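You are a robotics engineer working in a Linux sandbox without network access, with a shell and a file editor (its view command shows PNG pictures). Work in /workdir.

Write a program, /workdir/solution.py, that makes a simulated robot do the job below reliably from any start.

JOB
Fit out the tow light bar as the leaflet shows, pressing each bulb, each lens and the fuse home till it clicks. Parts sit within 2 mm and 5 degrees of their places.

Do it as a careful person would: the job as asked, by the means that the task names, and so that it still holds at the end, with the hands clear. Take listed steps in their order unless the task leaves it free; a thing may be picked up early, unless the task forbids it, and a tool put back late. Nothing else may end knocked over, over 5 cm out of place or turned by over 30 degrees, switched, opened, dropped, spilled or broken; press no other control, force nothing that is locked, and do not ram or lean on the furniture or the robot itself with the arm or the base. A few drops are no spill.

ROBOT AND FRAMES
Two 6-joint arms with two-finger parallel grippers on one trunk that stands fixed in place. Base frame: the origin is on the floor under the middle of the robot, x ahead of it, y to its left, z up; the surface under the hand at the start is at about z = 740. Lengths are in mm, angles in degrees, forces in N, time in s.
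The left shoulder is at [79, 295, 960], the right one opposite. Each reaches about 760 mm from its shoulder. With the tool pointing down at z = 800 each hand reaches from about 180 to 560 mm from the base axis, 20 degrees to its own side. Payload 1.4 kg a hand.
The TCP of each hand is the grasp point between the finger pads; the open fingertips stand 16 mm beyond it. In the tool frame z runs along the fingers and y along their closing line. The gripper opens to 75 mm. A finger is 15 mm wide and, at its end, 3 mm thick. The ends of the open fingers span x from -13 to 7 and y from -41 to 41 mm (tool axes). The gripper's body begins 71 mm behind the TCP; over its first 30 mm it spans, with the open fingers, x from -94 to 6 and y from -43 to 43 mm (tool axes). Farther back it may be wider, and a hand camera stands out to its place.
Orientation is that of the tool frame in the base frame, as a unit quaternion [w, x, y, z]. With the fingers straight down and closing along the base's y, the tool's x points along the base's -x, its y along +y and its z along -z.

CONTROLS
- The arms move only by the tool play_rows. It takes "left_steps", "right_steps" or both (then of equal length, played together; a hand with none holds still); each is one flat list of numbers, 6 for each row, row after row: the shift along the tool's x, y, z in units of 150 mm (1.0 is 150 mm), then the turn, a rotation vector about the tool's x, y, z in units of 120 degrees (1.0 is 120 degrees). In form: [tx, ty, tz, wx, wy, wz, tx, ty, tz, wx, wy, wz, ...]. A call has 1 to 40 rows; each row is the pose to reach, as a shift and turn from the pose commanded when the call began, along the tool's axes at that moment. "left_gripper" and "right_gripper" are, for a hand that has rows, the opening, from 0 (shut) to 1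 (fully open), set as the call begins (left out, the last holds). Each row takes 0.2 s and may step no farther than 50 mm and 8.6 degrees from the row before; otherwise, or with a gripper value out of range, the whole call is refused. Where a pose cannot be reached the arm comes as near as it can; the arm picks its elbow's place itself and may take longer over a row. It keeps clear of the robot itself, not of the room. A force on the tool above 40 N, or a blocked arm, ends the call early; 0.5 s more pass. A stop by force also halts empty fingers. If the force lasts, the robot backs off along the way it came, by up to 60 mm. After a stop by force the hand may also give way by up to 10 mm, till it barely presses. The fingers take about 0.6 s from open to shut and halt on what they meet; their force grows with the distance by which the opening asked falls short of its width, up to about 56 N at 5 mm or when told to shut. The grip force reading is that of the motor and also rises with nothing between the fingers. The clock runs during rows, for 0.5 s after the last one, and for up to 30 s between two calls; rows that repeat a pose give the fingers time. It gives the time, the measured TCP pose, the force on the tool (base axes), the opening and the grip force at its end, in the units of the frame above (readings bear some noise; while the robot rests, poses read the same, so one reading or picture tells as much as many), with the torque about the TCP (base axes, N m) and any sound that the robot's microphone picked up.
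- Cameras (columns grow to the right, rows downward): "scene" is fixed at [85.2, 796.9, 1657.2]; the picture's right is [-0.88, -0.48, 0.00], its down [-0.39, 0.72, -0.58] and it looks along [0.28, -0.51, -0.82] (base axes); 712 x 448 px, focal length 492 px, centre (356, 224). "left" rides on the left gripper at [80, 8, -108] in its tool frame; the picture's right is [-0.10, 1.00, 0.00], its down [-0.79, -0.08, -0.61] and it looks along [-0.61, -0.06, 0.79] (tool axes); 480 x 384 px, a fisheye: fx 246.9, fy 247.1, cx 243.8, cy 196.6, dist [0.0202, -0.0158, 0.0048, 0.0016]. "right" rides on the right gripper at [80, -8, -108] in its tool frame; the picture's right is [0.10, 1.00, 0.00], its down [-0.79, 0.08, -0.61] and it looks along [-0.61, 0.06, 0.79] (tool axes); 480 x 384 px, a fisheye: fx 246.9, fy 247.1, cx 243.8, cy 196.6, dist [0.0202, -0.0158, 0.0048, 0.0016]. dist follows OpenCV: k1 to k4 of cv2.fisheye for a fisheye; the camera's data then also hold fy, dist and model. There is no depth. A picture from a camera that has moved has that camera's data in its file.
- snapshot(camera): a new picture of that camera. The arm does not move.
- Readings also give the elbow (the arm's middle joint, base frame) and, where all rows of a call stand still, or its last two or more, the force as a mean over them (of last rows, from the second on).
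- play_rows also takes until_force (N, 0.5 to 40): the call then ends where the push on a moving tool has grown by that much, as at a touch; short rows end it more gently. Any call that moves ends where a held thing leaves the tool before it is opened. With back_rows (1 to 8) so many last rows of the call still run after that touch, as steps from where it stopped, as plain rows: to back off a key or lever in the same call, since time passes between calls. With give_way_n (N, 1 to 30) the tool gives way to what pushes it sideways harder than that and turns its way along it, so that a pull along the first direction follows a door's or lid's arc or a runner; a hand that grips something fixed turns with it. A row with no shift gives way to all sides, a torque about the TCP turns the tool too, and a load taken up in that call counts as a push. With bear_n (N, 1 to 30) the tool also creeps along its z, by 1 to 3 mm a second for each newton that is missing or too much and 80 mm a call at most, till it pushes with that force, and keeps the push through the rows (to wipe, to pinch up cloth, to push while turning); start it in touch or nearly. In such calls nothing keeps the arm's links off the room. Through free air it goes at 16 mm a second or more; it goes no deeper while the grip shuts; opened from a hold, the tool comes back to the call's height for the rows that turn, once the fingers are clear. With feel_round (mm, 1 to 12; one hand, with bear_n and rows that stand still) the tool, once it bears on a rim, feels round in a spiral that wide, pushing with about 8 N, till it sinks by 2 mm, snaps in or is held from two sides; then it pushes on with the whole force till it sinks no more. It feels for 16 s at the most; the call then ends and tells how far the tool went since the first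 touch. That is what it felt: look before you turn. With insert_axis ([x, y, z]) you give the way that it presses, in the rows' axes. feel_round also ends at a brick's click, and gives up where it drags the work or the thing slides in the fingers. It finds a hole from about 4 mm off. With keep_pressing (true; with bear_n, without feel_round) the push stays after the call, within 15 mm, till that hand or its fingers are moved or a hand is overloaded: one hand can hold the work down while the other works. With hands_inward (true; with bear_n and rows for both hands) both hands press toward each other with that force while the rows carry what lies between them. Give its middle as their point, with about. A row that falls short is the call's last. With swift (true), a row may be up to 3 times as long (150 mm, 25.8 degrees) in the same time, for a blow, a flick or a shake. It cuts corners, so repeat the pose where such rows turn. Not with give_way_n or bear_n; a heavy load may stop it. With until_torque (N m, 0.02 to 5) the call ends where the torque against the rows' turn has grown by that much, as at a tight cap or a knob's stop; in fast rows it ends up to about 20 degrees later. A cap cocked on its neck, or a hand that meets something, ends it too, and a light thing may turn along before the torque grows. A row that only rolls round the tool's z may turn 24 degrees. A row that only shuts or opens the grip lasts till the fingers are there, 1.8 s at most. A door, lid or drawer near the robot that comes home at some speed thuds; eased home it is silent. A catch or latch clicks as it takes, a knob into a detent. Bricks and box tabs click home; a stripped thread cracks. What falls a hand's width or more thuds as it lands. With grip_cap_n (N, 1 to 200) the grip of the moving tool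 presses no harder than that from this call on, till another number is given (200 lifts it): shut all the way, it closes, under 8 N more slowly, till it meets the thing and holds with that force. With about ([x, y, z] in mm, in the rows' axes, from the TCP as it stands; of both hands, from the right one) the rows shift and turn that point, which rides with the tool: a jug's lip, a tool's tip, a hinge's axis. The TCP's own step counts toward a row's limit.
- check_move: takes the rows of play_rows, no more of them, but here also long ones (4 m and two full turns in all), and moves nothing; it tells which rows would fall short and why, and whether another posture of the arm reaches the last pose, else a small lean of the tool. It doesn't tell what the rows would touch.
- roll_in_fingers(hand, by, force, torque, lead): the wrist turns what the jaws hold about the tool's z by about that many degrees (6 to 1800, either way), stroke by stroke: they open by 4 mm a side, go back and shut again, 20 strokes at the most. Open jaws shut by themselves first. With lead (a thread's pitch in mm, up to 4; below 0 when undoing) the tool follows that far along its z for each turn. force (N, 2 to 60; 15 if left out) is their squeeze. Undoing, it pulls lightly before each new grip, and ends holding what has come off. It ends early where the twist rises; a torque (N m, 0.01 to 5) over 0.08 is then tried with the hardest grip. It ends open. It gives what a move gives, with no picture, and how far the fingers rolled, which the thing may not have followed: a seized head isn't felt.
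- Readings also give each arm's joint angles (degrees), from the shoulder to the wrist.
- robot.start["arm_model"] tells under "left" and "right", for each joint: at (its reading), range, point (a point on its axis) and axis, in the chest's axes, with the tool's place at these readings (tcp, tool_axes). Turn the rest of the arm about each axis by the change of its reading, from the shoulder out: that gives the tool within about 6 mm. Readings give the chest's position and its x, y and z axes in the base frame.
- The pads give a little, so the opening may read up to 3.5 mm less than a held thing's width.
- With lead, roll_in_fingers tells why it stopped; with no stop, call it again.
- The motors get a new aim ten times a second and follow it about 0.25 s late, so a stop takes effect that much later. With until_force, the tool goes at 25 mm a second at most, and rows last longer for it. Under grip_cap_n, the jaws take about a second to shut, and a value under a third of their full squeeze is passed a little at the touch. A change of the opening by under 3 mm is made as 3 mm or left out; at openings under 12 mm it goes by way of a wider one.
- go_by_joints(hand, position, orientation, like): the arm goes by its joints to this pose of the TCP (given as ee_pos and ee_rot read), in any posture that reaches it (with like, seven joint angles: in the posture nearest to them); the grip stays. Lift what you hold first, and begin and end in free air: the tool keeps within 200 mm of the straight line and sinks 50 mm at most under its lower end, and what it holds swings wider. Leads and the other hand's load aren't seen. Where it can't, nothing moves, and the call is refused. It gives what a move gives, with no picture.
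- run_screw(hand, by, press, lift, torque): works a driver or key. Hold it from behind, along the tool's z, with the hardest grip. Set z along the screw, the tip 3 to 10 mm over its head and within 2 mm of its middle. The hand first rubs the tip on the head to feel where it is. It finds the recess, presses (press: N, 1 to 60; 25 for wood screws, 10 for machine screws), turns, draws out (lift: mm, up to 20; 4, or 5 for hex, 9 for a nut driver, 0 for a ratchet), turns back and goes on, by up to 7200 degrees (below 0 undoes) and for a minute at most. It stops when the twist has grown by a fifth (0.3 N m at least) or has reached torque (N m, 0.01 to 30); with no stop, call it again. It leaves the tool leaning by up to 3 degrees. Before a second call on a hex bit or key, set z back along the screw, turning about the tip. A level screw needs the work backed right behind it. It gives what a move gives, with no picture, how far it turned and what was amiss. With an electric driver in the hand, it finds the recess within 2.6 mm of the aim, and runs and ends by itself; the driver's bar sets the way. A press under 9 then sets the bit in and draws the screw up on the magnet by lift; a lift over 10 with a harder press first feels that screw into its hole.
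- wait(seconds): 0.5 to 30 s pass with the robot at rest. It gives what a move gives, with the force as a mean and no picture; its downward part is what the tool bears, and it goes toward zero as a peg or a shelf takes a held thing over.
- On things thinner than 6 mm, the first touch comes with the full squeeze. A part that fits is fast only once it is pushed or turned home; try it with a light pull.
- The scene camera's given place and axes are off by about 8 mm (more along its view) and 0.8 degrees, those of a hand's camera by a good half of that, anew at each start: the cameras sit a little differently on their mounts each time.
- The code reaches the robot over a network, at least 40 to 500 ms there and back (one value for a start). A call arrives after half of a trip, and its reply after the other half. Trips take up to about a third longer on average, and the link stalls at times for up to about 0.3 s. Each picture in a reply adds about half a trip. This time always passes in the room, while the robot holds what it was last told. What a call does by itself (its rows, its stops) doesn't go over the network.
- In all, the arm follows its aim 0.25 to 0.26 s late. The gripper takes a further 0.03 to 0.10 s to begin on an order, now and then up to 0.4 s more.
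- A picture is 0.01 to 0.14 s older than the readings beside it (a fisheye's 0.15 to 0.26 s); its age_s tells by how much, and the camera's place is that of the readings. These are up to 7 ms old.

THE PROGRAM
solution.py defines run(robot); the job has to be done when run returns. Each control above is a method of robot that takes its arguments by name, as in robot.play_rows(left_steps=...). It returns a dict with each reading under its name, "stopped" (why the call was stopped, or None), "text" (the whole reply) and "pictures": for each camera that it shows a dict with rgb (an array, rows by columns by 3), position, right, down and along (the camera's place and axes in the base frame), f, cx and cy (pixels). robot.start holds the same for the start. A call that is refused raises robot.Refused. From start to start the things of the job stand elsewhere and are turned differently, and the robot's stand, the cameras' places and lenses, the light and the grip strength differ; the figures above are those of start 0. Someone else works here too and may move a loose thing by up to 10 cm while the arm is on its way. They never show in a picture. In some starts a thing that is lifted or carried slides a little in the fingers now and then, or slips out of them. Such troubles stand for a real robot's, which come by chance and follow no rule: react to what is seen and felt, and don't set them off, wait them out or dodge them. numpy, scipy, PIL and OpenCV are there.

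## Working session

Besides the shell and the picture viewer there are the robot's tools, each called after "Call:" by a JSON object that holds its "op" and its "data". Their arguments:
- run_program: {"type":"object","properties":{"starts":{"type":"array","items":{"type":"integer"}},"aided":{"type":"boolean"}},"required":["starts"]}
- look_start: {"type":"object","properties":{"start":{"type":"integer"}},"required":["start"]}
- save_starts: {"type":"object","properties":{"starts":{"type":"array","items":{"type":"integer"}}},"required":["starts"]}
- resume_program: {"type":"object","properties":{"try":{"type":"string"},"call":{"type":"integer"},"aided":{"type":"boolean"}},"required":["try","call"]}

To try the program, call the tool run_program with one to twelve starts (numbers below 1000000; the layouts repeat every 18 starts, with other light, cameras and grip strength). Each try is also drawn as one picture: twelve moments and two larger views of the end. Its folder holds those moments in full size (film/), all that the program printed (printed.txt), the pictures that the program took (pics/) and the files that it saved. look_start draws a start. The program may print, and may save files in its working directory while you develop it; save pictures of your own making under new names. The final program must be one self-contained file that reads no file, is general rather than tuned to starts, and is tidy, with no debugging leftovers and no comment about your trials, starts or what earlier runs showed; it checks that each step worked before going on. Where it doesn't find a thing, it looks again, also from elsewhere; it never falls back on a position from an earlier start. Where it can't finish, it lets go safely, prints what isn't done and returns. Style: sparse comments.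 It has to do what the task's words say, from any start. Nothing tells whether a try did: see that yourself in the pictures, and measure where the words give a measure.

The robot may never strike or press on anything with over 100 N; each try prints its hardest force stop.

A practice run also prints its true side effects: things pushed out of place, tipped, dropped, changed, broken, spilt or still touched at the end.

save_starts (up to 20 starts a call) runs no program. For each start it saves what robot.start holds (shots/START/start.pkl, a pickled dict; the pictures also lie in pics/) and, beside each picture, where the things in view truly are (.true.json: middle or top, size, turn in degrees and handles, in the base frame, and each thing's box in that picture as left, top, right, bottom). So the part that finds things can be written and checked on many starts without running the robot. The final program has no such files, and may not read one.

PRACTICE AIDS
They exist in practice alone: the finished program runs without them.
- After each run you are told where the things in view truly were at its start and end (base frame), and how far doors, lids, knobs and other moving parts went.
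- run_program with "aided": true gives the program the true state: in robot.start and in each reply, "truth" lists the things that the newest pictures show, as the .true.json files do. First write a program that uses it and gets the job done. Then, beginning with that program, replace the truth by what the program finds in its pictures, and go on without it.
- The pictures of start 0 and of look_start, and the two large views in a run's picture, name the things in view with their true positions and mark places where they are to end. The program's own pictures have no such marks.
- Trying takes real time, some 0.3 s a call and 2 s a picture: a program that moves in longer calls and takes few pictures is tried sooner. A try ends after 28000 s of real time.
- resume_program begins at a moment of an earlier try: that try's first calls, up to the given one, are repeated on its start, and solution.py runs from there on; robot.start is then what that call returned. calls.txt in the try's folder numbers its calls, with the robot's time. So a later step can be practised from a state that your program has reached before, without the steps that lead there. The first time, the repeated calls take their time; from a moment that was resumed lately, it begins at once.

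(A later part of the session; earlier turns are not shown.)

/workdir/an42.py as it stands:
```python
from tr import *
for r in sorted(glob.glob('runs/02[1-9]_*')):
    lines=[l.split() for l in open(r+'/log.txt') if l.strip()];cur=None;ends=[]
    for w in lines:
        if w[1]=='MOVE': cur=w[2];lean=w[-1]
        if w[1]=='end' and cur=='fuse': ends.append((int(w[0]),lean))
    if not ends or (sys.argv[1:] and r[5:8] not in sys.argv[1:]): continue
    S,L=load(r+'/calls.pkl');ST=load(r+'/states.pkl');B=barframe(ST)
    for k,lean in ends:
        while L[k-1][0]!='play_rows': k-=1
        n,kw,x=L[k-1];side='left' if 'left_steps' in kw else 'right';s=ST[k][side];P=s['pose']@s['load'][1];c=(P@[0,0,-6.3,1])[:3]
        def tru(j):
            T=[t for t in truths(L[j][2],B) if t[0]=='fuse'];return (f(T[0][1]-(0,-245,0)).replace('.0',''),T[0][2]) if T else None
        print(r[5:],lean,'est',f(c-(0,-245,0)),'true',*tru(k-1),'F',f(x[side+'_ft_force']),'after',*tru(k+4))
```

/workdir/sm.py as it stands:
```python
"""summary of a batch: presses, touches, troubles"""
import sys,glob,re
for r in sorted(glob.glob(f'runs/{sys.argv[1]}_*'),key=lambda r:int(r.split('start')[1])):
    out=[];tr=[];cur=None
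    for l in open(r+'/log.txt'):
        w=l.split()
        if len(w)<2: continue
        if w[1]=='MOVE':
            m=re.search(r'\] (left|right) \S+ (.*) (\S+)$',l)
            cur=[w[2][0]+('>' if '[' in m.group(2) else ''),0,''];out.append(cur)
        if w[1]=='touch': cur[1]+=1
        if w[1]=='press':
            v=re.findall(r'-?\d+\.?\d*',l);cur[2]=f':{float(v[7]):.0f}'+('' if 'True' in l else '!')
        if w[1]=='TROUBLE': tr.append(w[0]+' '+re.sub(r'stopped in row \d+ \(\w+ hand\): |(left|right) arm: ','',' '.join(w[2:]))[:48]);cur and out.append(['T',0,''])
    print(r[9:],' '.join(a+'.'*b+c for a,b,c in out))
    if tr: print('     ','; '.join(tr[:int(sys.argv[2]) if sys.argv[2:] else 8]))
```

Call:
{"op": "run_program", "data": {"starts": [31,32,18,24,26,27,35,34,19,29], "aided": true}}

```text
start 31: the program ran to its end; ended at 451 s after 255 calls; force stops 0; side effects: none; picture: runs/024_start31/film.png
truly, at the start (base frame, mm): reflector cup middle [680.0, 345.0, 748.0], turned -139.0 degrees; reflector cup middle [360.0, 404.0, 748.0], turned -78.0 degrees; reflector cup middle [370.0, -255.0, 748.0], turned 179.0 degrees; reflector cup middle [269.0, 227.0, 748.0], turned 13.0 degrees; reflector cup middle [560.0, -473.0, 748.0], turned 160.0 degrees; push-in bulb middle [559.0, 292.0, 751.0], turned -164.0 degrees; amber beehive lens middle [454.0, -501.0, 768.0], turned 174.0 degrees; push-in bulb middle [342.0, -140.0, 751.0], turned -91.0 degrees; red beehive lens middle [590.0, 422.0, 768.0], turned -108.0 degrees; push-in bulb middle [334.0, 77.0, 751.0], turned -82.0 degrees; white beehive lens middle [677.0, -220.0, 768.0], turned -38.0 degrees; push-in bulb middle [360.0, 143.0, 751.0], turned -165.0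 degrees; red beehive lens middle [442.0, -271.0, 768.0], turned 154.0 degrees; push-in bulb middle [613.0, 91.0, 751.0], turned -158.0 degrees; amber beehive lens middle [451.0, 296.0, 768.0], turned 93.0 degrees; green fuse middle [553.0, -372.0, 744.0], turned 90.0 degrees
truly, at the end (base frame, mm): reflector cup middle [680.0, 345.0, 748.0], turned -139.0 degrees; reflector cup middle [360.0, 404.0, 748.0], turned -78.0 degrees; reflector cup middle [370.0, -255.0, 748.0], turned 179.0 degrees; reflector cup middle [269.0, 227.0, 748.0], turned 13.0 degrees; reflector cup middle [560.0, -473.0, 748.0], turned 160.0 degrees; push-in bulb middle [559.0, 292.0, 751.0], turned -164.0 degrees; amber beehive lens middle [454.0, -501.0, 768.0], turned 174.0 degrees; push-in bulb middle [643.0, 83.0, 751.0], turned 105.0 degrees; red beehive lens middle [590.0, 422.0, 768.0], turned -108.0 degrees; push-in bulb middle [560.0, 70.0, 806.0], turned -158.0 degrees; white beehive lens middle [677.0, -220.0, 768.0], turned -38.0 degrees; push-in bulb middle [560.0, -15.0, 806.0], turned 154.0 degrees; red beehive lens middle [442.0, -271.0, 768.0], turned 154.0 degrees; push-in bulb middle [613.0, 92.0, 751.0], turned -156.0 degrees; amber beehive lens middle [451.0, 296.0, 768.0], turned 93.0 degrees; green fuse middle [560.0, -260.0, 798.0], turned 88.0 degrees

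start 32: the program ran to its end; ended at 623 s after 262 calls; force stops 0; side effects: none; picture: runs/024_start32/film.png
truly, at the start (base frame, mm): reflector cup middle [657.0, 323.0, 748.0], turned 119.0 degrees; reflector cup middle [325.0, 380.0, 748.0], turned -70.0 degrees; reflector cup middle [474.0, -269.0, 748.0], turned 21.0 degrees; reflector cup middle [479.0, 230.0, 748.0], turned -150.0 degrees; reflector cup middle [278.0, -273.0, 748.0], turned -92.0 degrees; push-in bulb middle [383.0, -279.0, 751.0], turned -124.0 degrees; amber beehive lens middle [495.0, -411.0, 768.0], turned 41.0 degrees; push-in bulb middle [336.0, 134.0, 751.0], turned -177.0 degrees; red beehive lens middle [572.0, 265.0, 768.0], turned -47.0 degrees; push-in bulb middle [336.0, -57.0, 751.0], turned 89.0 degrees; white beehive lens middle [515.0, -530.0, 768.0], turned 83.0 degrees; push-in bulb middle [492.0, 55.0, 751.0], turned -142.0 degrees; red beehive lens middle [304.0, -152.0, 768.0], turned 42.0 degrees; push-in bulb middle [393.0, -158.0, 751.0], turned -109.0 degrees; amber beehive lens middle [415.0, 337.0, 768.0], turned 60.0 degrees; green fuse middle [635.0, -89.0, 744.0], turned 156.0 degrees
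truly, at the end (base frame, mm): reflector cup middle [657.0, 323.0, 748.0], turned 119.0 degrees; reflector cup middle [474.0, -269.0, 748.0], turned 21.0 degrees; reflector cup middle [479.0, 230.0, 748.0], turned -150.0 degrees; reflector cup middle [278.0, -273.0, 748.0], turned -92.0 degrees; push-in bulb middle [383.0, -279.0, 751.0], turned -124.0 degrees; amber beehive lens middle [495.0, -411.0, 768.0], turned 41.0 degrees; red beehive lens middle [572.0, 265.0, 768.0], turned -47.0 degrees; push-in bulb middle [560.0, 70.0, 806.0], turned 150.0 degrees; white beehive lens middle [515.0, -530.0, 768.0], turned 83.0 degrees; push-in bulb middle [492.0, 55.0, 751.0], turned -142.0 degrees; red beehive lens middle [304.0, -152.0, 768.0], turned 42.0 degrees; push-in bulb middle [560.0, -15.0, 806.0], turned -158.0 degrees; green fuse middle [560.0, -260.0, 797.0], turned 89.0 degrees

start 18: the program ran to its end; ended at 1469 s after 708 calls; force stops 1, the hardest at 146 N; side effects: none; picture: runs/024_start18/film.png
truly, at the start (base frame, mm): reflector cup middle [312.0, 411.0, 748.0], turned 3.0 degrees; reflector cup middle [544.0, 541.0, 748.0], turned 148.0 degrees; reflector cup middle [641.0, -21.0, 748.0], turned -170.0 degrees; reflector cup middle [731.0, 508.0, 748.0], turned 50.0 degrees; reflector cup middle [675.0, -232.0, 748.0], turned 155.0 degrees; push-in bulb middle [497.0, 237.0, 751.0], turned 118.0 degrees; amber beehive lens middle [506.0, -215.0, 768.0], turned -60.0 degrees; push-in bulb middle [491.0, 407.0, 754.0], turned 76.0 degrees; red beehive lens middle [314.0, 627.0, 768.0], turned 15.0 degrees; push-in bulb middle [482.0, 36.0, 751.0], turned 126.0 degrees; white beehive lens middle [608.0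, -320.0, 768.0], turned 53.0 degrees; push-in bulb middle [259.0, 33.0, 751.0], turned -168.0 degrees; red beehive lens middle [234.0, -112.0, 768.0], turned 120.0 degrees; push-in bulb middle [494.0, 116.0, 751.0], turned 76.0 degrees; amber beehive lens middle [343.0, 235.0, 768.0], turned -100.0 degrees; green fuse middle [349.0, 10.0, 744.0], turned 22.0 degrees
truly, at the end (base frame, mm): reflector cup middle [312.0, 411.0, 748.0], turned 3.0 degrees; reflector cup middle [544.0, 541.0, 748.0], turned 148.0 degrees; reflector cup middle [641.0, -21.0, 748.0], turned -170.0 degrees; reflector cup middle [731.0, 508.0, 748.0], turned 50.0 degrees; reflector cup middle [675.0, -232.0, 748.0], turned 155.0 degrees; push-in bulb middle [497.0, 237.0, 751.0], turned 118.0 degrees; amber beehive lens middle [506.0, -215.0, 768.0], turned -60.0 degrees; push-in bulb middle [491.0, 407.0, 754.0], turned 76.0 degrees; red beehive lens middle [314.0, 627.0, 768.0], turned 15.0 degrees; push-in bulb middle [560.0, 270.0, 806.0], turned -160.0 degrees; white beehive lens middle [608.0, -320.0, 768.0], turned 53.0 degrees; push-in bulb middle [259.0, 33.0, 751.0], turned -168.0 degrees; red beehive lens middle [234.0, -112.0, 768.0], turned 120.0 degrees; push-in bulb middle [560.0, 185.0, 806.0], turned 175.0 degrees; amber beehive lens middle [343.0, 235.0, 768.0], turned -100.0 degrees; green fuse middle [525.0, -50.0, 784.0], turned 90.0 degrees
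Stopped: no fuse could be fitted
Not fitted: fuse

start 24: the program ran to its end; ended at 394 s after 213 calls; force stops 0; side effects: none; picture: runs/024_start24/film.png
truly, at the start (base frame, mm): reflector cup middle [314.0, 269.0, 748.0], turned -140.0 degrees; reflector cup middle [602.0, 434.0, 748.0], turned 167.0 degrees; reflector cup middle [563.0, -367.0, 748.0], turned -9.0 degrees; reflector cup middle [464.0, 410.0, 748.0], turned 28.0 degrees; reflector cup middle [626.0, -280.0, 748.0], turned -21.0 degrees; push-in bulb middle [307.0, 50.0, 751.0], turned 121.0 degrees; amber beehive lens middle [342.0, -186.0, 768.0], turned 171.0 degrees; push-in bulb middle [353.0, 84.0, 751.0], turned 178.0 degrees; red beehive lens middle [523.0, 259.0, 768.0], turned 21.0 degrees; push-in bulb middle [313.0, -31.0, 751.0], turned 47.0 degrees; white beehive lens middle [299.0, -272.0, 768.0], turned 162.0 degrees; push-in bulb middle [302.0, 203.0, 751.0], turned 117.0 degrees; red beehive lens middle [657.0, -456.0, 768.0], turned -63.0 degrees; push-in bulb middle [629.0, -1.0, 751.0], turned 33.0 degrees; amber beehive lens middle [614.0, 246.0, 768.0], turned -67.0 degrees; green fuse middle [367.0, -90.0, 744.0], turned 140.0 degrees
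truly, at the end (base frame, mm): reflector cup middle [314.0, 269.0, 748.0], turned -140.0 degrees; reflector cup middle [602.0, 434.0, 748.0], turned 167.0 degrees; reflector cup middle [563.0, -367.0, 748.0], turned -9.0 degrees; reflector cup middle [464.0, 410.0, 748.0], turned 28.0 degrees; reflector cup middle [626.0, -280.0, 748.0], turned -21.0 degrees; push-in bulb middle [307.0, 50.0, 751.0], turned 121.0 degrees; amber beehive lens middle [342.0, -186.0, 768.0], turned 171.0 degrees; push-in bulb middle [353.0, 84.0, 751.0], turned 178.0 degrees; red beehive lens middle [523.0, 259.0, 768.0], turned 21.0 degrees; push-in bulb middle [560.0, -15.0, 806.0], turned 146.0 degrees; white beehive lens middle [299.0, -272.0, 768.0], turned 162.0 degrees; push-in bulb middle [560.0, 70.0, 806.0], turned 141.0 degrees; red beehive lens middle [657.0, -456.0, 768.0], turned -63.0 degrees; push-in bulb middle [629.0, -1.0, 751.0], turned 33.0 degrees; amber beehive lens middle [614.0, 246.0, 768.0], turned -67.0 degrees; green fuse middle [560.0, -260.0, 797.0], turned 92.0 degrees

start 26: the program ran to its end; ended at 508 s after 263 calls; force stops 0; side effects: none; picture: runs/024_start26/film.png
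truly, at the start (base frame, mm): reflector cup middle [612.0, 418.0, 748.0], turned -75.0 degrees; reflector cup middle [389.0, 368.0, 748.0], turned -67.0 degrees; reflector cup middle [624.0, 570.0, 748.0], turned -71.0 degrees; reflector cup middle [532.0, -360.0, 748.0], turned -35.0 degrees; push-in bulb middle [622.0, 106.0, 751.0], turned 66.0 degrees; amber beehive lens middle [423.0, -336.0, 768.0], turned -1.0 degrees; push-in bulb middle [485.0, 33.0, 751.0], turned 115.0 degrees; red beehive lens middle [467.0, 345.0, 768.0], turned -88.0 degrees; push-in bulb middle [363.0, 52.0, 751.0], turned 146.0 degrees; white beehive lens middle [376.0, -190.0, 768.0], turned -66.0 degrees; push-in bulb middle [640.0, 309.0, 751.0], turned 34.0 degrees; red beehive lens middle [340.0, 197.0, 768.0], turned -72.0 degrees; push-in bulb middle [519.0, -225.0, 751.0], turned -142.0 degrees; amber beehive lens middle [371.0, 522.0, 768.0], turned 93.0 degrees; green fuse middle [336.0, -21.0, 744.0], turned -74.0 degrees; bulb block middle [443.0, 113.0, 749.0], turned -90.0 degrees
truly, at the end (base frame, mm): reflector cup middle [612.0, 418.0, 748.0], turned -75.0 degrees; reflector cup middle [389.0, 368.0, 748.0], turned -67.0 degrees; reflector cup middle [687.0, -168.0, 748.0], turned -158.0 degrees; reflector cup middle [624.0, 570.0, 748.0], turned -71.0 degrees; reflector cup middle [532.0, -360.0, 748.0], turned -35.0 degrees; push-in bulb middle [622.0, 106.0, 751.0], turned 66.0 degrees; amber beehive lens middle [423.0, -336.0, 768.0], turned -1.0 degrees; push-in bulb middle [560.0, 220.0, 806.0], turned 139.0 degrees; red beehive lens middle [467.0, 345.0, 768.0], turned -88.0 degrees; push-in bulb middle [363.0, 52.0, 751.0], turned 146.0 degrees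; white beehive lens middle [376.0, -190.0, 768.0], turned -66.0 degrees; push-in bulb middle [640.0, 309.0, 751.0], turned 34.0 degrees; red beehive lens middle [319.0, 131.0, 768.0], turned -72.0 degrees; push-in bulb middle [560.0, 135.0, 806.0], turned -109.0 degrees; amber beehive lens middle [371.0, 522.0, 768.0], turned 93.0 degrees

start 27: the program ran to its end; ended at 694 s after 379 calls; force stops 0; side effects: none; picture: runs/024_start27/film.png
truly, at the start (base frame, mm): reflector cup middle [336.0, 501.0, 748.0], turned 96.0 degrees; reflector cup middle [398.0, 377.0, 748.0], turned 148.0 degrees; reflector cup middle [503.0, -269.0, 748.0], turned 52.0 degrees; reflector cup middle [623.0, 543.0, 748.0], turned 37.0 degrees; reflector cup middle [685.0, -355.0, 748.0], turned 7.0 degrees; push-in bulb middle [492.0, 44.0, 751.0], turned -48.0 degrees; amber beehive lens middle [267.0, -218.0, 768.0], turned 85.0 degrees; push-in bulb middle [392.0, 133.0, 751.0], turned 25.0 degrees; red beehive lens middle [612.0, 395.0, 768.0], turned 24.0 degrees; push-in bulb middle [398.0, 269.0, 751.0], turned -176.0 degrees; white beehive lens middle [398.0, -306.0, 768.0], turned 163.0 degrees; push-in bulb middle [349.0, -167.0, 751.0], turned 135.0 degrees; red beehive lens middle [455.0, -181.0, 768.0], turned 8.0 degrees; push-in bulb middle [602.0, -242.0, 751.0], turned 13.0 degrees; amber beehive lens middle [292.0, 199.0, 768.0], turned -144.0 degrees; green fuse middle [331.0, -49.0, 744.0], turned -61.0 degrees
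truly, at the end (base frame, mm): reflector cup middle [336.0, 501.0, 748.0], turned 96.0 degrees; reflector cup middle [398.0, 377.0, 748.0], turned 148.0 degrees; reflector cup middle [503.0, -269.0, 748.0], turned 52.0 degrees; reflector cup middle [623.0, 543.0, 748.0], turned 37.0 degrees; reflector cup middle [685.0, -355.0, 748.0], turned 7.0 degrees; push-in bulb middle [492.0, 44.0, 751.0], turned -48.0 degrees; amber beehive lens middle [267.0, -218.0, 768.0], turned 85.0 degrees; push-in bulb middle [560.0, 85.0, 806.0], turned -126.0 degrees; red beehive lens middle [612.0, 395.0, 768.0], turned 24.0 degrees; push-in bulb middle [560.0, 170.0, 806.0], turned 156.0 degrees; white beehive lens middle [398.0, -306.0, 768.0], turned 163.0 degrees; push-in bulb middle [349.0, -167.0, 751.0], turned 135.0 degrees; red beehive lens middle [455.0, -181.0, 768.0], turned 8.0 degrees; push-in bulb middle [602.0, -242.0, 751.0], turned 13.0 degrees; amber beehive lens middle [292.0, 199.0, 768.0], turned -144.0 degrees

start 35: the program ran to its end; ended at 544 s after 272 calls; force stops 0; side effects: none; picture: runs/024_start35/film.png
truly, at the start (base frame, mm): reflector cup middle [554.0, 72.0, 748.0], turned 66.0 degrees; reflector cup middle [477.0, 162.0, 748.0], turned -169.0 degrees; reflector cup middle [505.0, -525.0, 748.0], turned 93.0 degrees; reflector cup middle [468.0, 98.0, 748.0], turned 98.0 degrees; reflector cup middle [424.0, -553.0, 748.0], turned 110.0 degrees; push-in bulb middle [292.0, -62.0, 751.0], turned 16.0 degrees; amber beehive lens middle [534.0, -636.0, 768.0], turned 4.0 degrees; push-in bulb middle [371.0, -49.0, 751.0], turned -177.0 degrees; red beehive lens middle [494.0, 267.0, 768.0], turned 2.0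 degrees; push-in bulb middle [486.0, -261.0, 751.0], turned 179.0 degrees; white beehive lens middle [324.0, -230.0, 768.0], turned -48.0 degrees; push-in bulb middle [622.0, -355.0, 751.0], turned 102.0 degrees; red beehive lens middle [283.0, -447.0, 768.0], turned -16.0 degrees; push-in bulb middle [493.0, -109.0, 751.0], turned 91.0 degrees; amber beehive lens middle [352.0, -117.0, 768.0], turned 88.0 degrees; green fuse middle [623.0, -288.0, 744.0], turned -180.0 degrees
truly, at the end (base frame, mm): reflector cup middle [554.0, 72.0, 748.0], turned 66.0 degrees; reflector cup middle [477.0, 162.0, 748.0], turned -169.0 degrees; reflector cup middle [505.0, -525.0, 748.0], turned 93.0 degrees; reflector cup middle [468.0, 98.0, 748.0], turned 98.0 degrees; reflector cup middle [424.0, -553.0, 748.0], turned 110.0 degrees; amber beehive lens middle [534.0, -636.0, 768.0], turned 4.0 degrees; push-in bulb middle [560.0, -215.0, 806.0], turned -166.0 degrees; red beehive lens middle [494.0, 267.0, 768.0], turned 2.0 degrees; push-in bulb middle [560.0, -130.0, 806.0], turned 138.0 degrees; white beehive lens middle [324.0, -230.0, 768.0], turned -48.0 degrees; push-in bulb middle [622.0, -355.0, 751.0], turned 102.0 degrees; red beehive lens middle [283.0, -447.0, 768.0], turned -16.0 degrees; push-in bulb middle [493.0, -109.0, 751.0], turned 91.0 degrees; amber beehive lens middle [352.0, -117.0, 768.0], turned 88.0 degrees; green fuse middle [560.0, -460.0, 797.0], turned 91.0 degrees; scrap tray middle [472.0, 815.0, 755.0], turned -90.0 degrees

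start 34: the program ran to its end; ended at 517 s after 268 calls; force stops 0; side effects: none; picture: runs/024_start34/film.png
truly, at the start (base frame, mm): reflector cup middle [242.0, 43.0, 748.0], turned 47.0 degrees; reflector cup middle [477.0, 69.0, 748.0], turned -15.0 degrees; reflector cup middle [566.0, -625.0, 748.0], turned 172.0 degrees; reflector cup middle [649.0, -111.0, 748.0], turned 173.0 degrees; reflector cup middle [579.0, -714.0, 748.0], turned 118.0 degrees; push-in bulb middle [298.0, -402.0, 751.0], turned -146.0 degrees; amber beehive lens middle [225.0, -562.0, 768.0], turned -85.0 degrees; push-in bulb middle [576.0, -308.0, 751.0], turned 20.0 degrees; red beehive lens middle [584.0, 88.0, 768.0], turned 43.0 degrees; push-in bulb middle [441.0, -145.0, 751.0], turned -62.0 degrees; white beehive lens middle [339.0, -625.0, 768.0], turned 33.0 degrees; push-in bulb middle [480.0, -584.0, 751.0], turned 41.0 degrees; red beehive lens middle [414.0, -508.0, 768.0], turned -1.0 degrees; push-in bulb middle [341.0, -493.0, 751.0], turned 14.0 degrees; amber beehive lens middle [206.0, -120.0, 768.0], turned 174.0 degrees; green fuse middle [576.0, -142.0, 744.0], turned 62.0 degrees
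truly, at the end (base frame, mm): reflector cup middle [477.0, 69.0, 748.0], turned -15.0 degrees; reflector cup middle [566.0, -625.0, 748.0], turned 172.0 degrees; reflector cup middle [649.0, -111.0, 748.0], turned 173.0 degrees; reflector cup middle [579.0, -714.0, 748.0], turned 118.0 degrees; push-in bulb middle [298.0, -402.0, 751.0], turned -146.0 degrees; amber beehive lens middle [225.0, -562.0, 768.0], turned -85.0 degrees; push-in bulb middle [510.0, -180.0, 806.0], turned 111.0 degrees; red beehive lens middle [584.0, 88.0, 768.0], turned 43.0 degrees; push-in bulb middle [510.0, -265.0, 806.0], turned -168.0 degrees; white beehive lens middle [339.0, -625.0, 768.0], turned 33.0 degrees; push-in bulb middle [480.0, -584.0, 751.0], turned 41.0 degrees; red beehive lens middle [414.0, -508.0, 768.0], turned -1.0 degrees; push-in bulb middle [341.0, -493.0, 751.0], turned 14.0 degrees; amber beehive lens middle [206.0, -120.0, 768.0], turned 174.0 degrees; green fuse middle [510.0, -510.0, 797.0], turned 90.0 degrees; bulb block middle [393.0, -287.0, 749.0], turned -90.0 degrees

start 19: the program ran to its end; ended at 393 s after 214 calls; force stops 0; side effects: none; picture: runs/024_start19/film.png
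truly, at the start (base frame, mm): reflector cup middle [231.0, 609.0, 748.0], turned -102.0 degrees; reflector cup middle [440.0, 565.0, 748.0], turned 28.0 degrees; reflector cup middle [314.0, 64.0, 748.0], turned -89.0 degrees; reflector cup middle [462.0, 664.0, 748.0], turned 46.0 degrees; reflector cup middle [475.0, 18.0, 748.0], turned -54.0 degrees; push-in bulb middle [523.0, 586.0, 751.0], turned -21.0 degrees; amber beehive lens middle [629.0, -106.0, 768.0], turned -108.0 degrees; push-in bulb middle [567.0, 256.0, 751.0], turned -90.0 degrees; red beehive lens middle [324.0, 478.0, 768.0], turned 1.0 degrees; push-in bulb middle [389.0, 88.0, 751.0], turned -158.0 degrees; white beehive lens middle [508.0, -137.0, 768.0], turned 68.0 degrees; push-in bulb middle [325.0, 204.0, 751.0], turned -174.0 degrees; red beehive lens middle [259.0, 222.0, 768.0], turned -5.0 degrees; push-in bulb middle [322.0, 294.0, 751.0], turned -109.0 degrees; amber beehive lens middle [589.0, 564.0, 768.0], turned 31.0 degrees; green fuse middle [554.0, -18.0, 744.0], turned -27.0 degrees
truly, at the end (base frame, mm): reflector cup middle [231.0, 609.0, 748.0], turned -102.0 degrees; reflector cup middle [440.0, 565.0, 748.0], turned 28.0 degrees; reflector cup middle [314.0, 64.0, 748.0], turned -89.0 degrees; reflector cup middle [462.0, 664.0, 748.0], turned 46.0 degrees; reflector cup middle [475.0, 18.0, 748.0], turned -54.0 degrees; amber beehive lens middle [629.0, -106.0, 768.0], turned -108.0 degrees; push-in bulb middle [567.0, 256.0, 751.0], turned -90.0 degrees; red beehive lens middle [324.0, 478.0, 768.0], turned 1.0 degrees; push-in bulb middle [389.0, 88.0, 751.0], turned -158.0 degrees; white beehive lens middle [508.0, -137.0, 768.0], turned 68.0 degrees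; push-in bulb middle [510.0, 420.0, 806.0], turned -163.0 degrees; red beehive lens middle [259.0, 222.0, 768.0], turned -5.0 degrees; push-in bulb middle [510.0, 335.0, 806.0], turned -180.0 degrees; amber beehive lens middle [589.0, 564.0, 768.0], turned 31.0 degrees; green fuse middle [510.0, 90.0, 797.0], turned 89.0 degrees; card box left lid wing middle [333.0, -814.0, 741.0], turned to 0.0 degrees (shut 90.0, open 0.0)
truly, parts that move: card box left lid wing turns from 90 (shut) to 0 (open) degrees: 0 at the start, 0 to 0 on the way, 0 at the end

start 29: the program ran to its end; ended at 385 s after 208 calls; force stops 0; side effects: none; picture: runs/024_start29/film.png
truly, at the start (base frame, mm): reflector cup middle [509.0, 115.0, 748.0], turned 9.0 degrees; reflector cup middle [296.0, 0.0, 748.0], turned -87.0 degrees; reflector cup middle [380.0, -562.0, 748.0], turned -29.0 degrees; reflector cup middle [391.0, 161.0, 748.0], turned -113.0 degrees; reflector cup middle [479.0, -624.0, 748.0], turned -82.0 degrees; push-in bulb middle [258.0, -311.0, 751.0], turned -158.0 degrees; amber beehive lens middle [257.0, -478.0, 768.0], turned 123.0 degrees; push-in bulb middle [411.0, -3.0, 751.0], turned -148.0 degrees; red beehive lens middle [276.0, -156.0, 768.0], turned -90.0 degrees; push-in bulb middle [587.0, -175.0, 751.0], turned -26.0 degrees; white beehive lens middle [487.0, -475.0, 768.0], turned 80.0 degrees; push-in bulb middle [416.0, -372.0, 751.0], turned 147.0 degrees; red beehive lens middle [704.0, -466.0, 768.0], turned -62.0 degrees; push-in bulb middle [255.0, -253.0, 751.0], turned 173.0 degrees; amber beehive lens middle [512.0, 200.0, 768.0], turned 119.0 degrees; green fuse middle [354.0, -148.0, 744.0],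 turned -85.0 degrees
truly, at the end (base frame, mm): reflector cup middle [509.0, 115.0, 748.0], turned 9.0 degrees; reflector cup middle [296.0, 0.0, 748.0], turned -87.0 degrees; reflector cup middle [380.0, -562.0, 748.0], turned -29.0 degrees; reflector cup middle [391.0, 161.0, 748.0], turned -113.0 degrees; reflector cup middle [479.0, -624.0, 748.0], turned -82.0 degrees; push-in bulb middle [258.0, -311.0, 751.0], turned -158.0 degrees; amber beehive lens middle [257.0, -478.0, 768.0], turned 123.0 degrees; push-in bulb middle [411.0, -3.0, 751.0], turned -148.0 degrees; red beehive lens middle [276.0, -156.0, 768.0], turned -90.0 degrees; push-in bulb middle [587.0, -175.0, 751.0], turned -26.0 degrees; white beehive lens middle [487.0, -475.0, 768.0], turned 80.0 degrees; push-in bulb middle [510.0, -80.0, 806.0], turned -35.0 degrees; red beehive lens middle [704.0, -466.0, 768.0], turned -62.0 degrees; amber beehive lens middle [512.0, 200.0, 768.0], turned 119.0 degrees; green fuse middle [510.0, -410.0, 797.0], turned 89.0 degrees; scrap tray middle [422.0, 865.0, 755.0], turned -90.0 degrees
```

```bash
cd /workdir; python sm.py 024 6; python an42.py 024; grep -n "TROUBLE" runs/024_start18/log.txt | cut -c1-170 | head -8
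```

```text
start18 b> b:14 b> b.:15 f T T T T T T T T T T T T
      230 the force on the tool passed its limit at 146 N ; 253 none to be had fuse; 294 none to be had fuse; 334 none to be had fuse; 373 none to be had fuse; 415 none to be had fuse
start19 b:19 b:15 f> f:18
start24 b:17 b.:20 f:21
start26 b> b:16 b> b:16 f> f:11
start27 b:19 b> b:19 f> f. T T f> f:15
      257 fuse is not home False; 263 none to be had fuse
start29 b:16 b:17 f> f:20
start31 b b:10 b:20 f> f:12
start32 b> b:18 b:20 f> f:28
start34 b> b:19 b> b:15 f> f:19
start35 b> b:20 b.:15 f> f:20
024_start18 63.00 est [0.6 0.7 61.5] true [-3 0 62] 0 F [-0.2 0.0 0.2] after [-35 10 43] 90
024_start19 71.00 est [-1.2 1.2 59.8] true [-4 1 62] 1 F [-0.1 0.3 1.4] after [0 0 59] 1
024_start24 71.00 est [-0.3 0.4 61.0] true [-4 1 62] 1 F [-0.8 -0.3 0.2] after [0 0 60] 1
024_start26 55.00 est [0.7 1.5 61.2] true [-4 2 63] 0 F [0.5 -1.7 0.8] after [0 0 58] 2
024_start27 55.00 est [-0.4 -0.8 59.7] true [3 -2 61] 0 F [0.3 0.4 0.7] after [64 -10 10] 90
024_start27 59.00 est [-1.4 -0.0 62.1] true [0 0 64] 0 F [-3.9 -0.4 4.0] after [0 0 64] 1
024_start29 63.00 est [-0.5 0.4 59.7] true [3 0 61] 1 F [-0.3 0.5 -0.3] after [-1 0 59] 2
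024_start31 55.00 est [-0.1 0.3 62.2] true [4 1 65] 0 F [-0.1 -0.6 0.1] after [0 0 59] 1
024_start32 59.00 est [-0.9 -0.8 59.4] true [-4 -1 60] 0 F [0.3 -0.1 0.0] after [-1 0 61] 3
024_start34 67.00 est [2.2 0.7 64.2] true [0 0 66] 1 F [-4.3 1.0 5.2] after [0 0 66] 1
024_start35 71.00 est [-0.8 1.1 62.1] true [-3 1 64] 1 F [0.5 0.5 0.4] after [-1 0 61] 3
110:230 TROUBLE right arm: stopped in row 1 (right hand): the force on the tool passed its limit at 146 N (the readings are from after the stop); the commanded pose is no
118:253 TROUBLE none to be had fuse
137:294 TROUBLE none to be had fuse
156:334 TROUBLE none to be had fuse
175:373 TROUBLE none to be had fuse
194:415 TROUBLE none to be had fuse
213:457 TROUBLE none to be had fuse
231:498 TROUBLE none to be had fuse
```

```bash
cd /workdir; ls; wc -l src/*.py; cat build.py
```

```text
V3.pkl
V3b.pkl
an1.py
an10.py
an11.py
an12.py
an13.py
an14.py
an15.py
an16.py
an17.py
an18.py
an19.py
an2.py
an20.py
an21.py
an22.py
an23.py
an24.py
an25.py
an26.py
an27.py
an28.py
an29.py
an3.py
an30.py
an31.py
an32.py
an33.py
an34.py
an35.py
an36.py
an37.py
an38.py
an39.py
an4.py
an40.py
an41.py
an42.py
an43.py
an5.py
an6.py
an7.py
an8.py
an9.py
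b2.py
b3.py
bak
bench.py
body.pkl
build.py
cal.pkl
cam.py
cases.pkl
det.pkl
dev.py
devtail.py
ds.py
ed.py
fake.py
fin.py
head.py
held.pkl
kin.py
maps.pkl
pics
pr.py
press.pkl
rp.py
runs
shots
sm.py
solution.py
src
start0
t1.py
t10.py
t11.py
t12.py
t13.py
t14.py
t15.py
t16.py
t17.py
t18.py
t19.py
t2.py
t20.py
t21.py
t22.py
t3.py
t4.py
t5.py
t6.py
t7.py
t8.py
t9.py
tools.py
tr.py
v
world.py
x1.py
x2.py
x3.py
x4.py
x5.py
x6.py
x7.py
x8.py
x_common.py
  147 src/a_geo.py
  166 src/b_view.py
   78 src/c_bar.py
   54 src/d_hand.py
   90 src/e_model.py
  199 src/f_parts.py
  202 src/g_scene.py
  161 src/h_arm.py
   63 src/i_survey.py
  227 src/j_plan.py
  449 src/k_job.py
 1836 total
"""python build.py [tail.py]: concatenates src (+ an experiment tail) + dev logging; 'final' leaves logging out."""
import glob,sys
a=sys.argv[1:]
files=sorted(glob.glob('/workdir/src/[a-z]_*.py'))
s=''.join(open(f).read() for f in files)
if a!=['final']:
    for t in a: s+='\n\n'+open(t).read()
    s+=open('/workdir/devtail.py').read()
open('/workdir/solution.py','w').write(s)
compile(s,'solution.py','exec');print(len(s.splitlines()),'lines')
```

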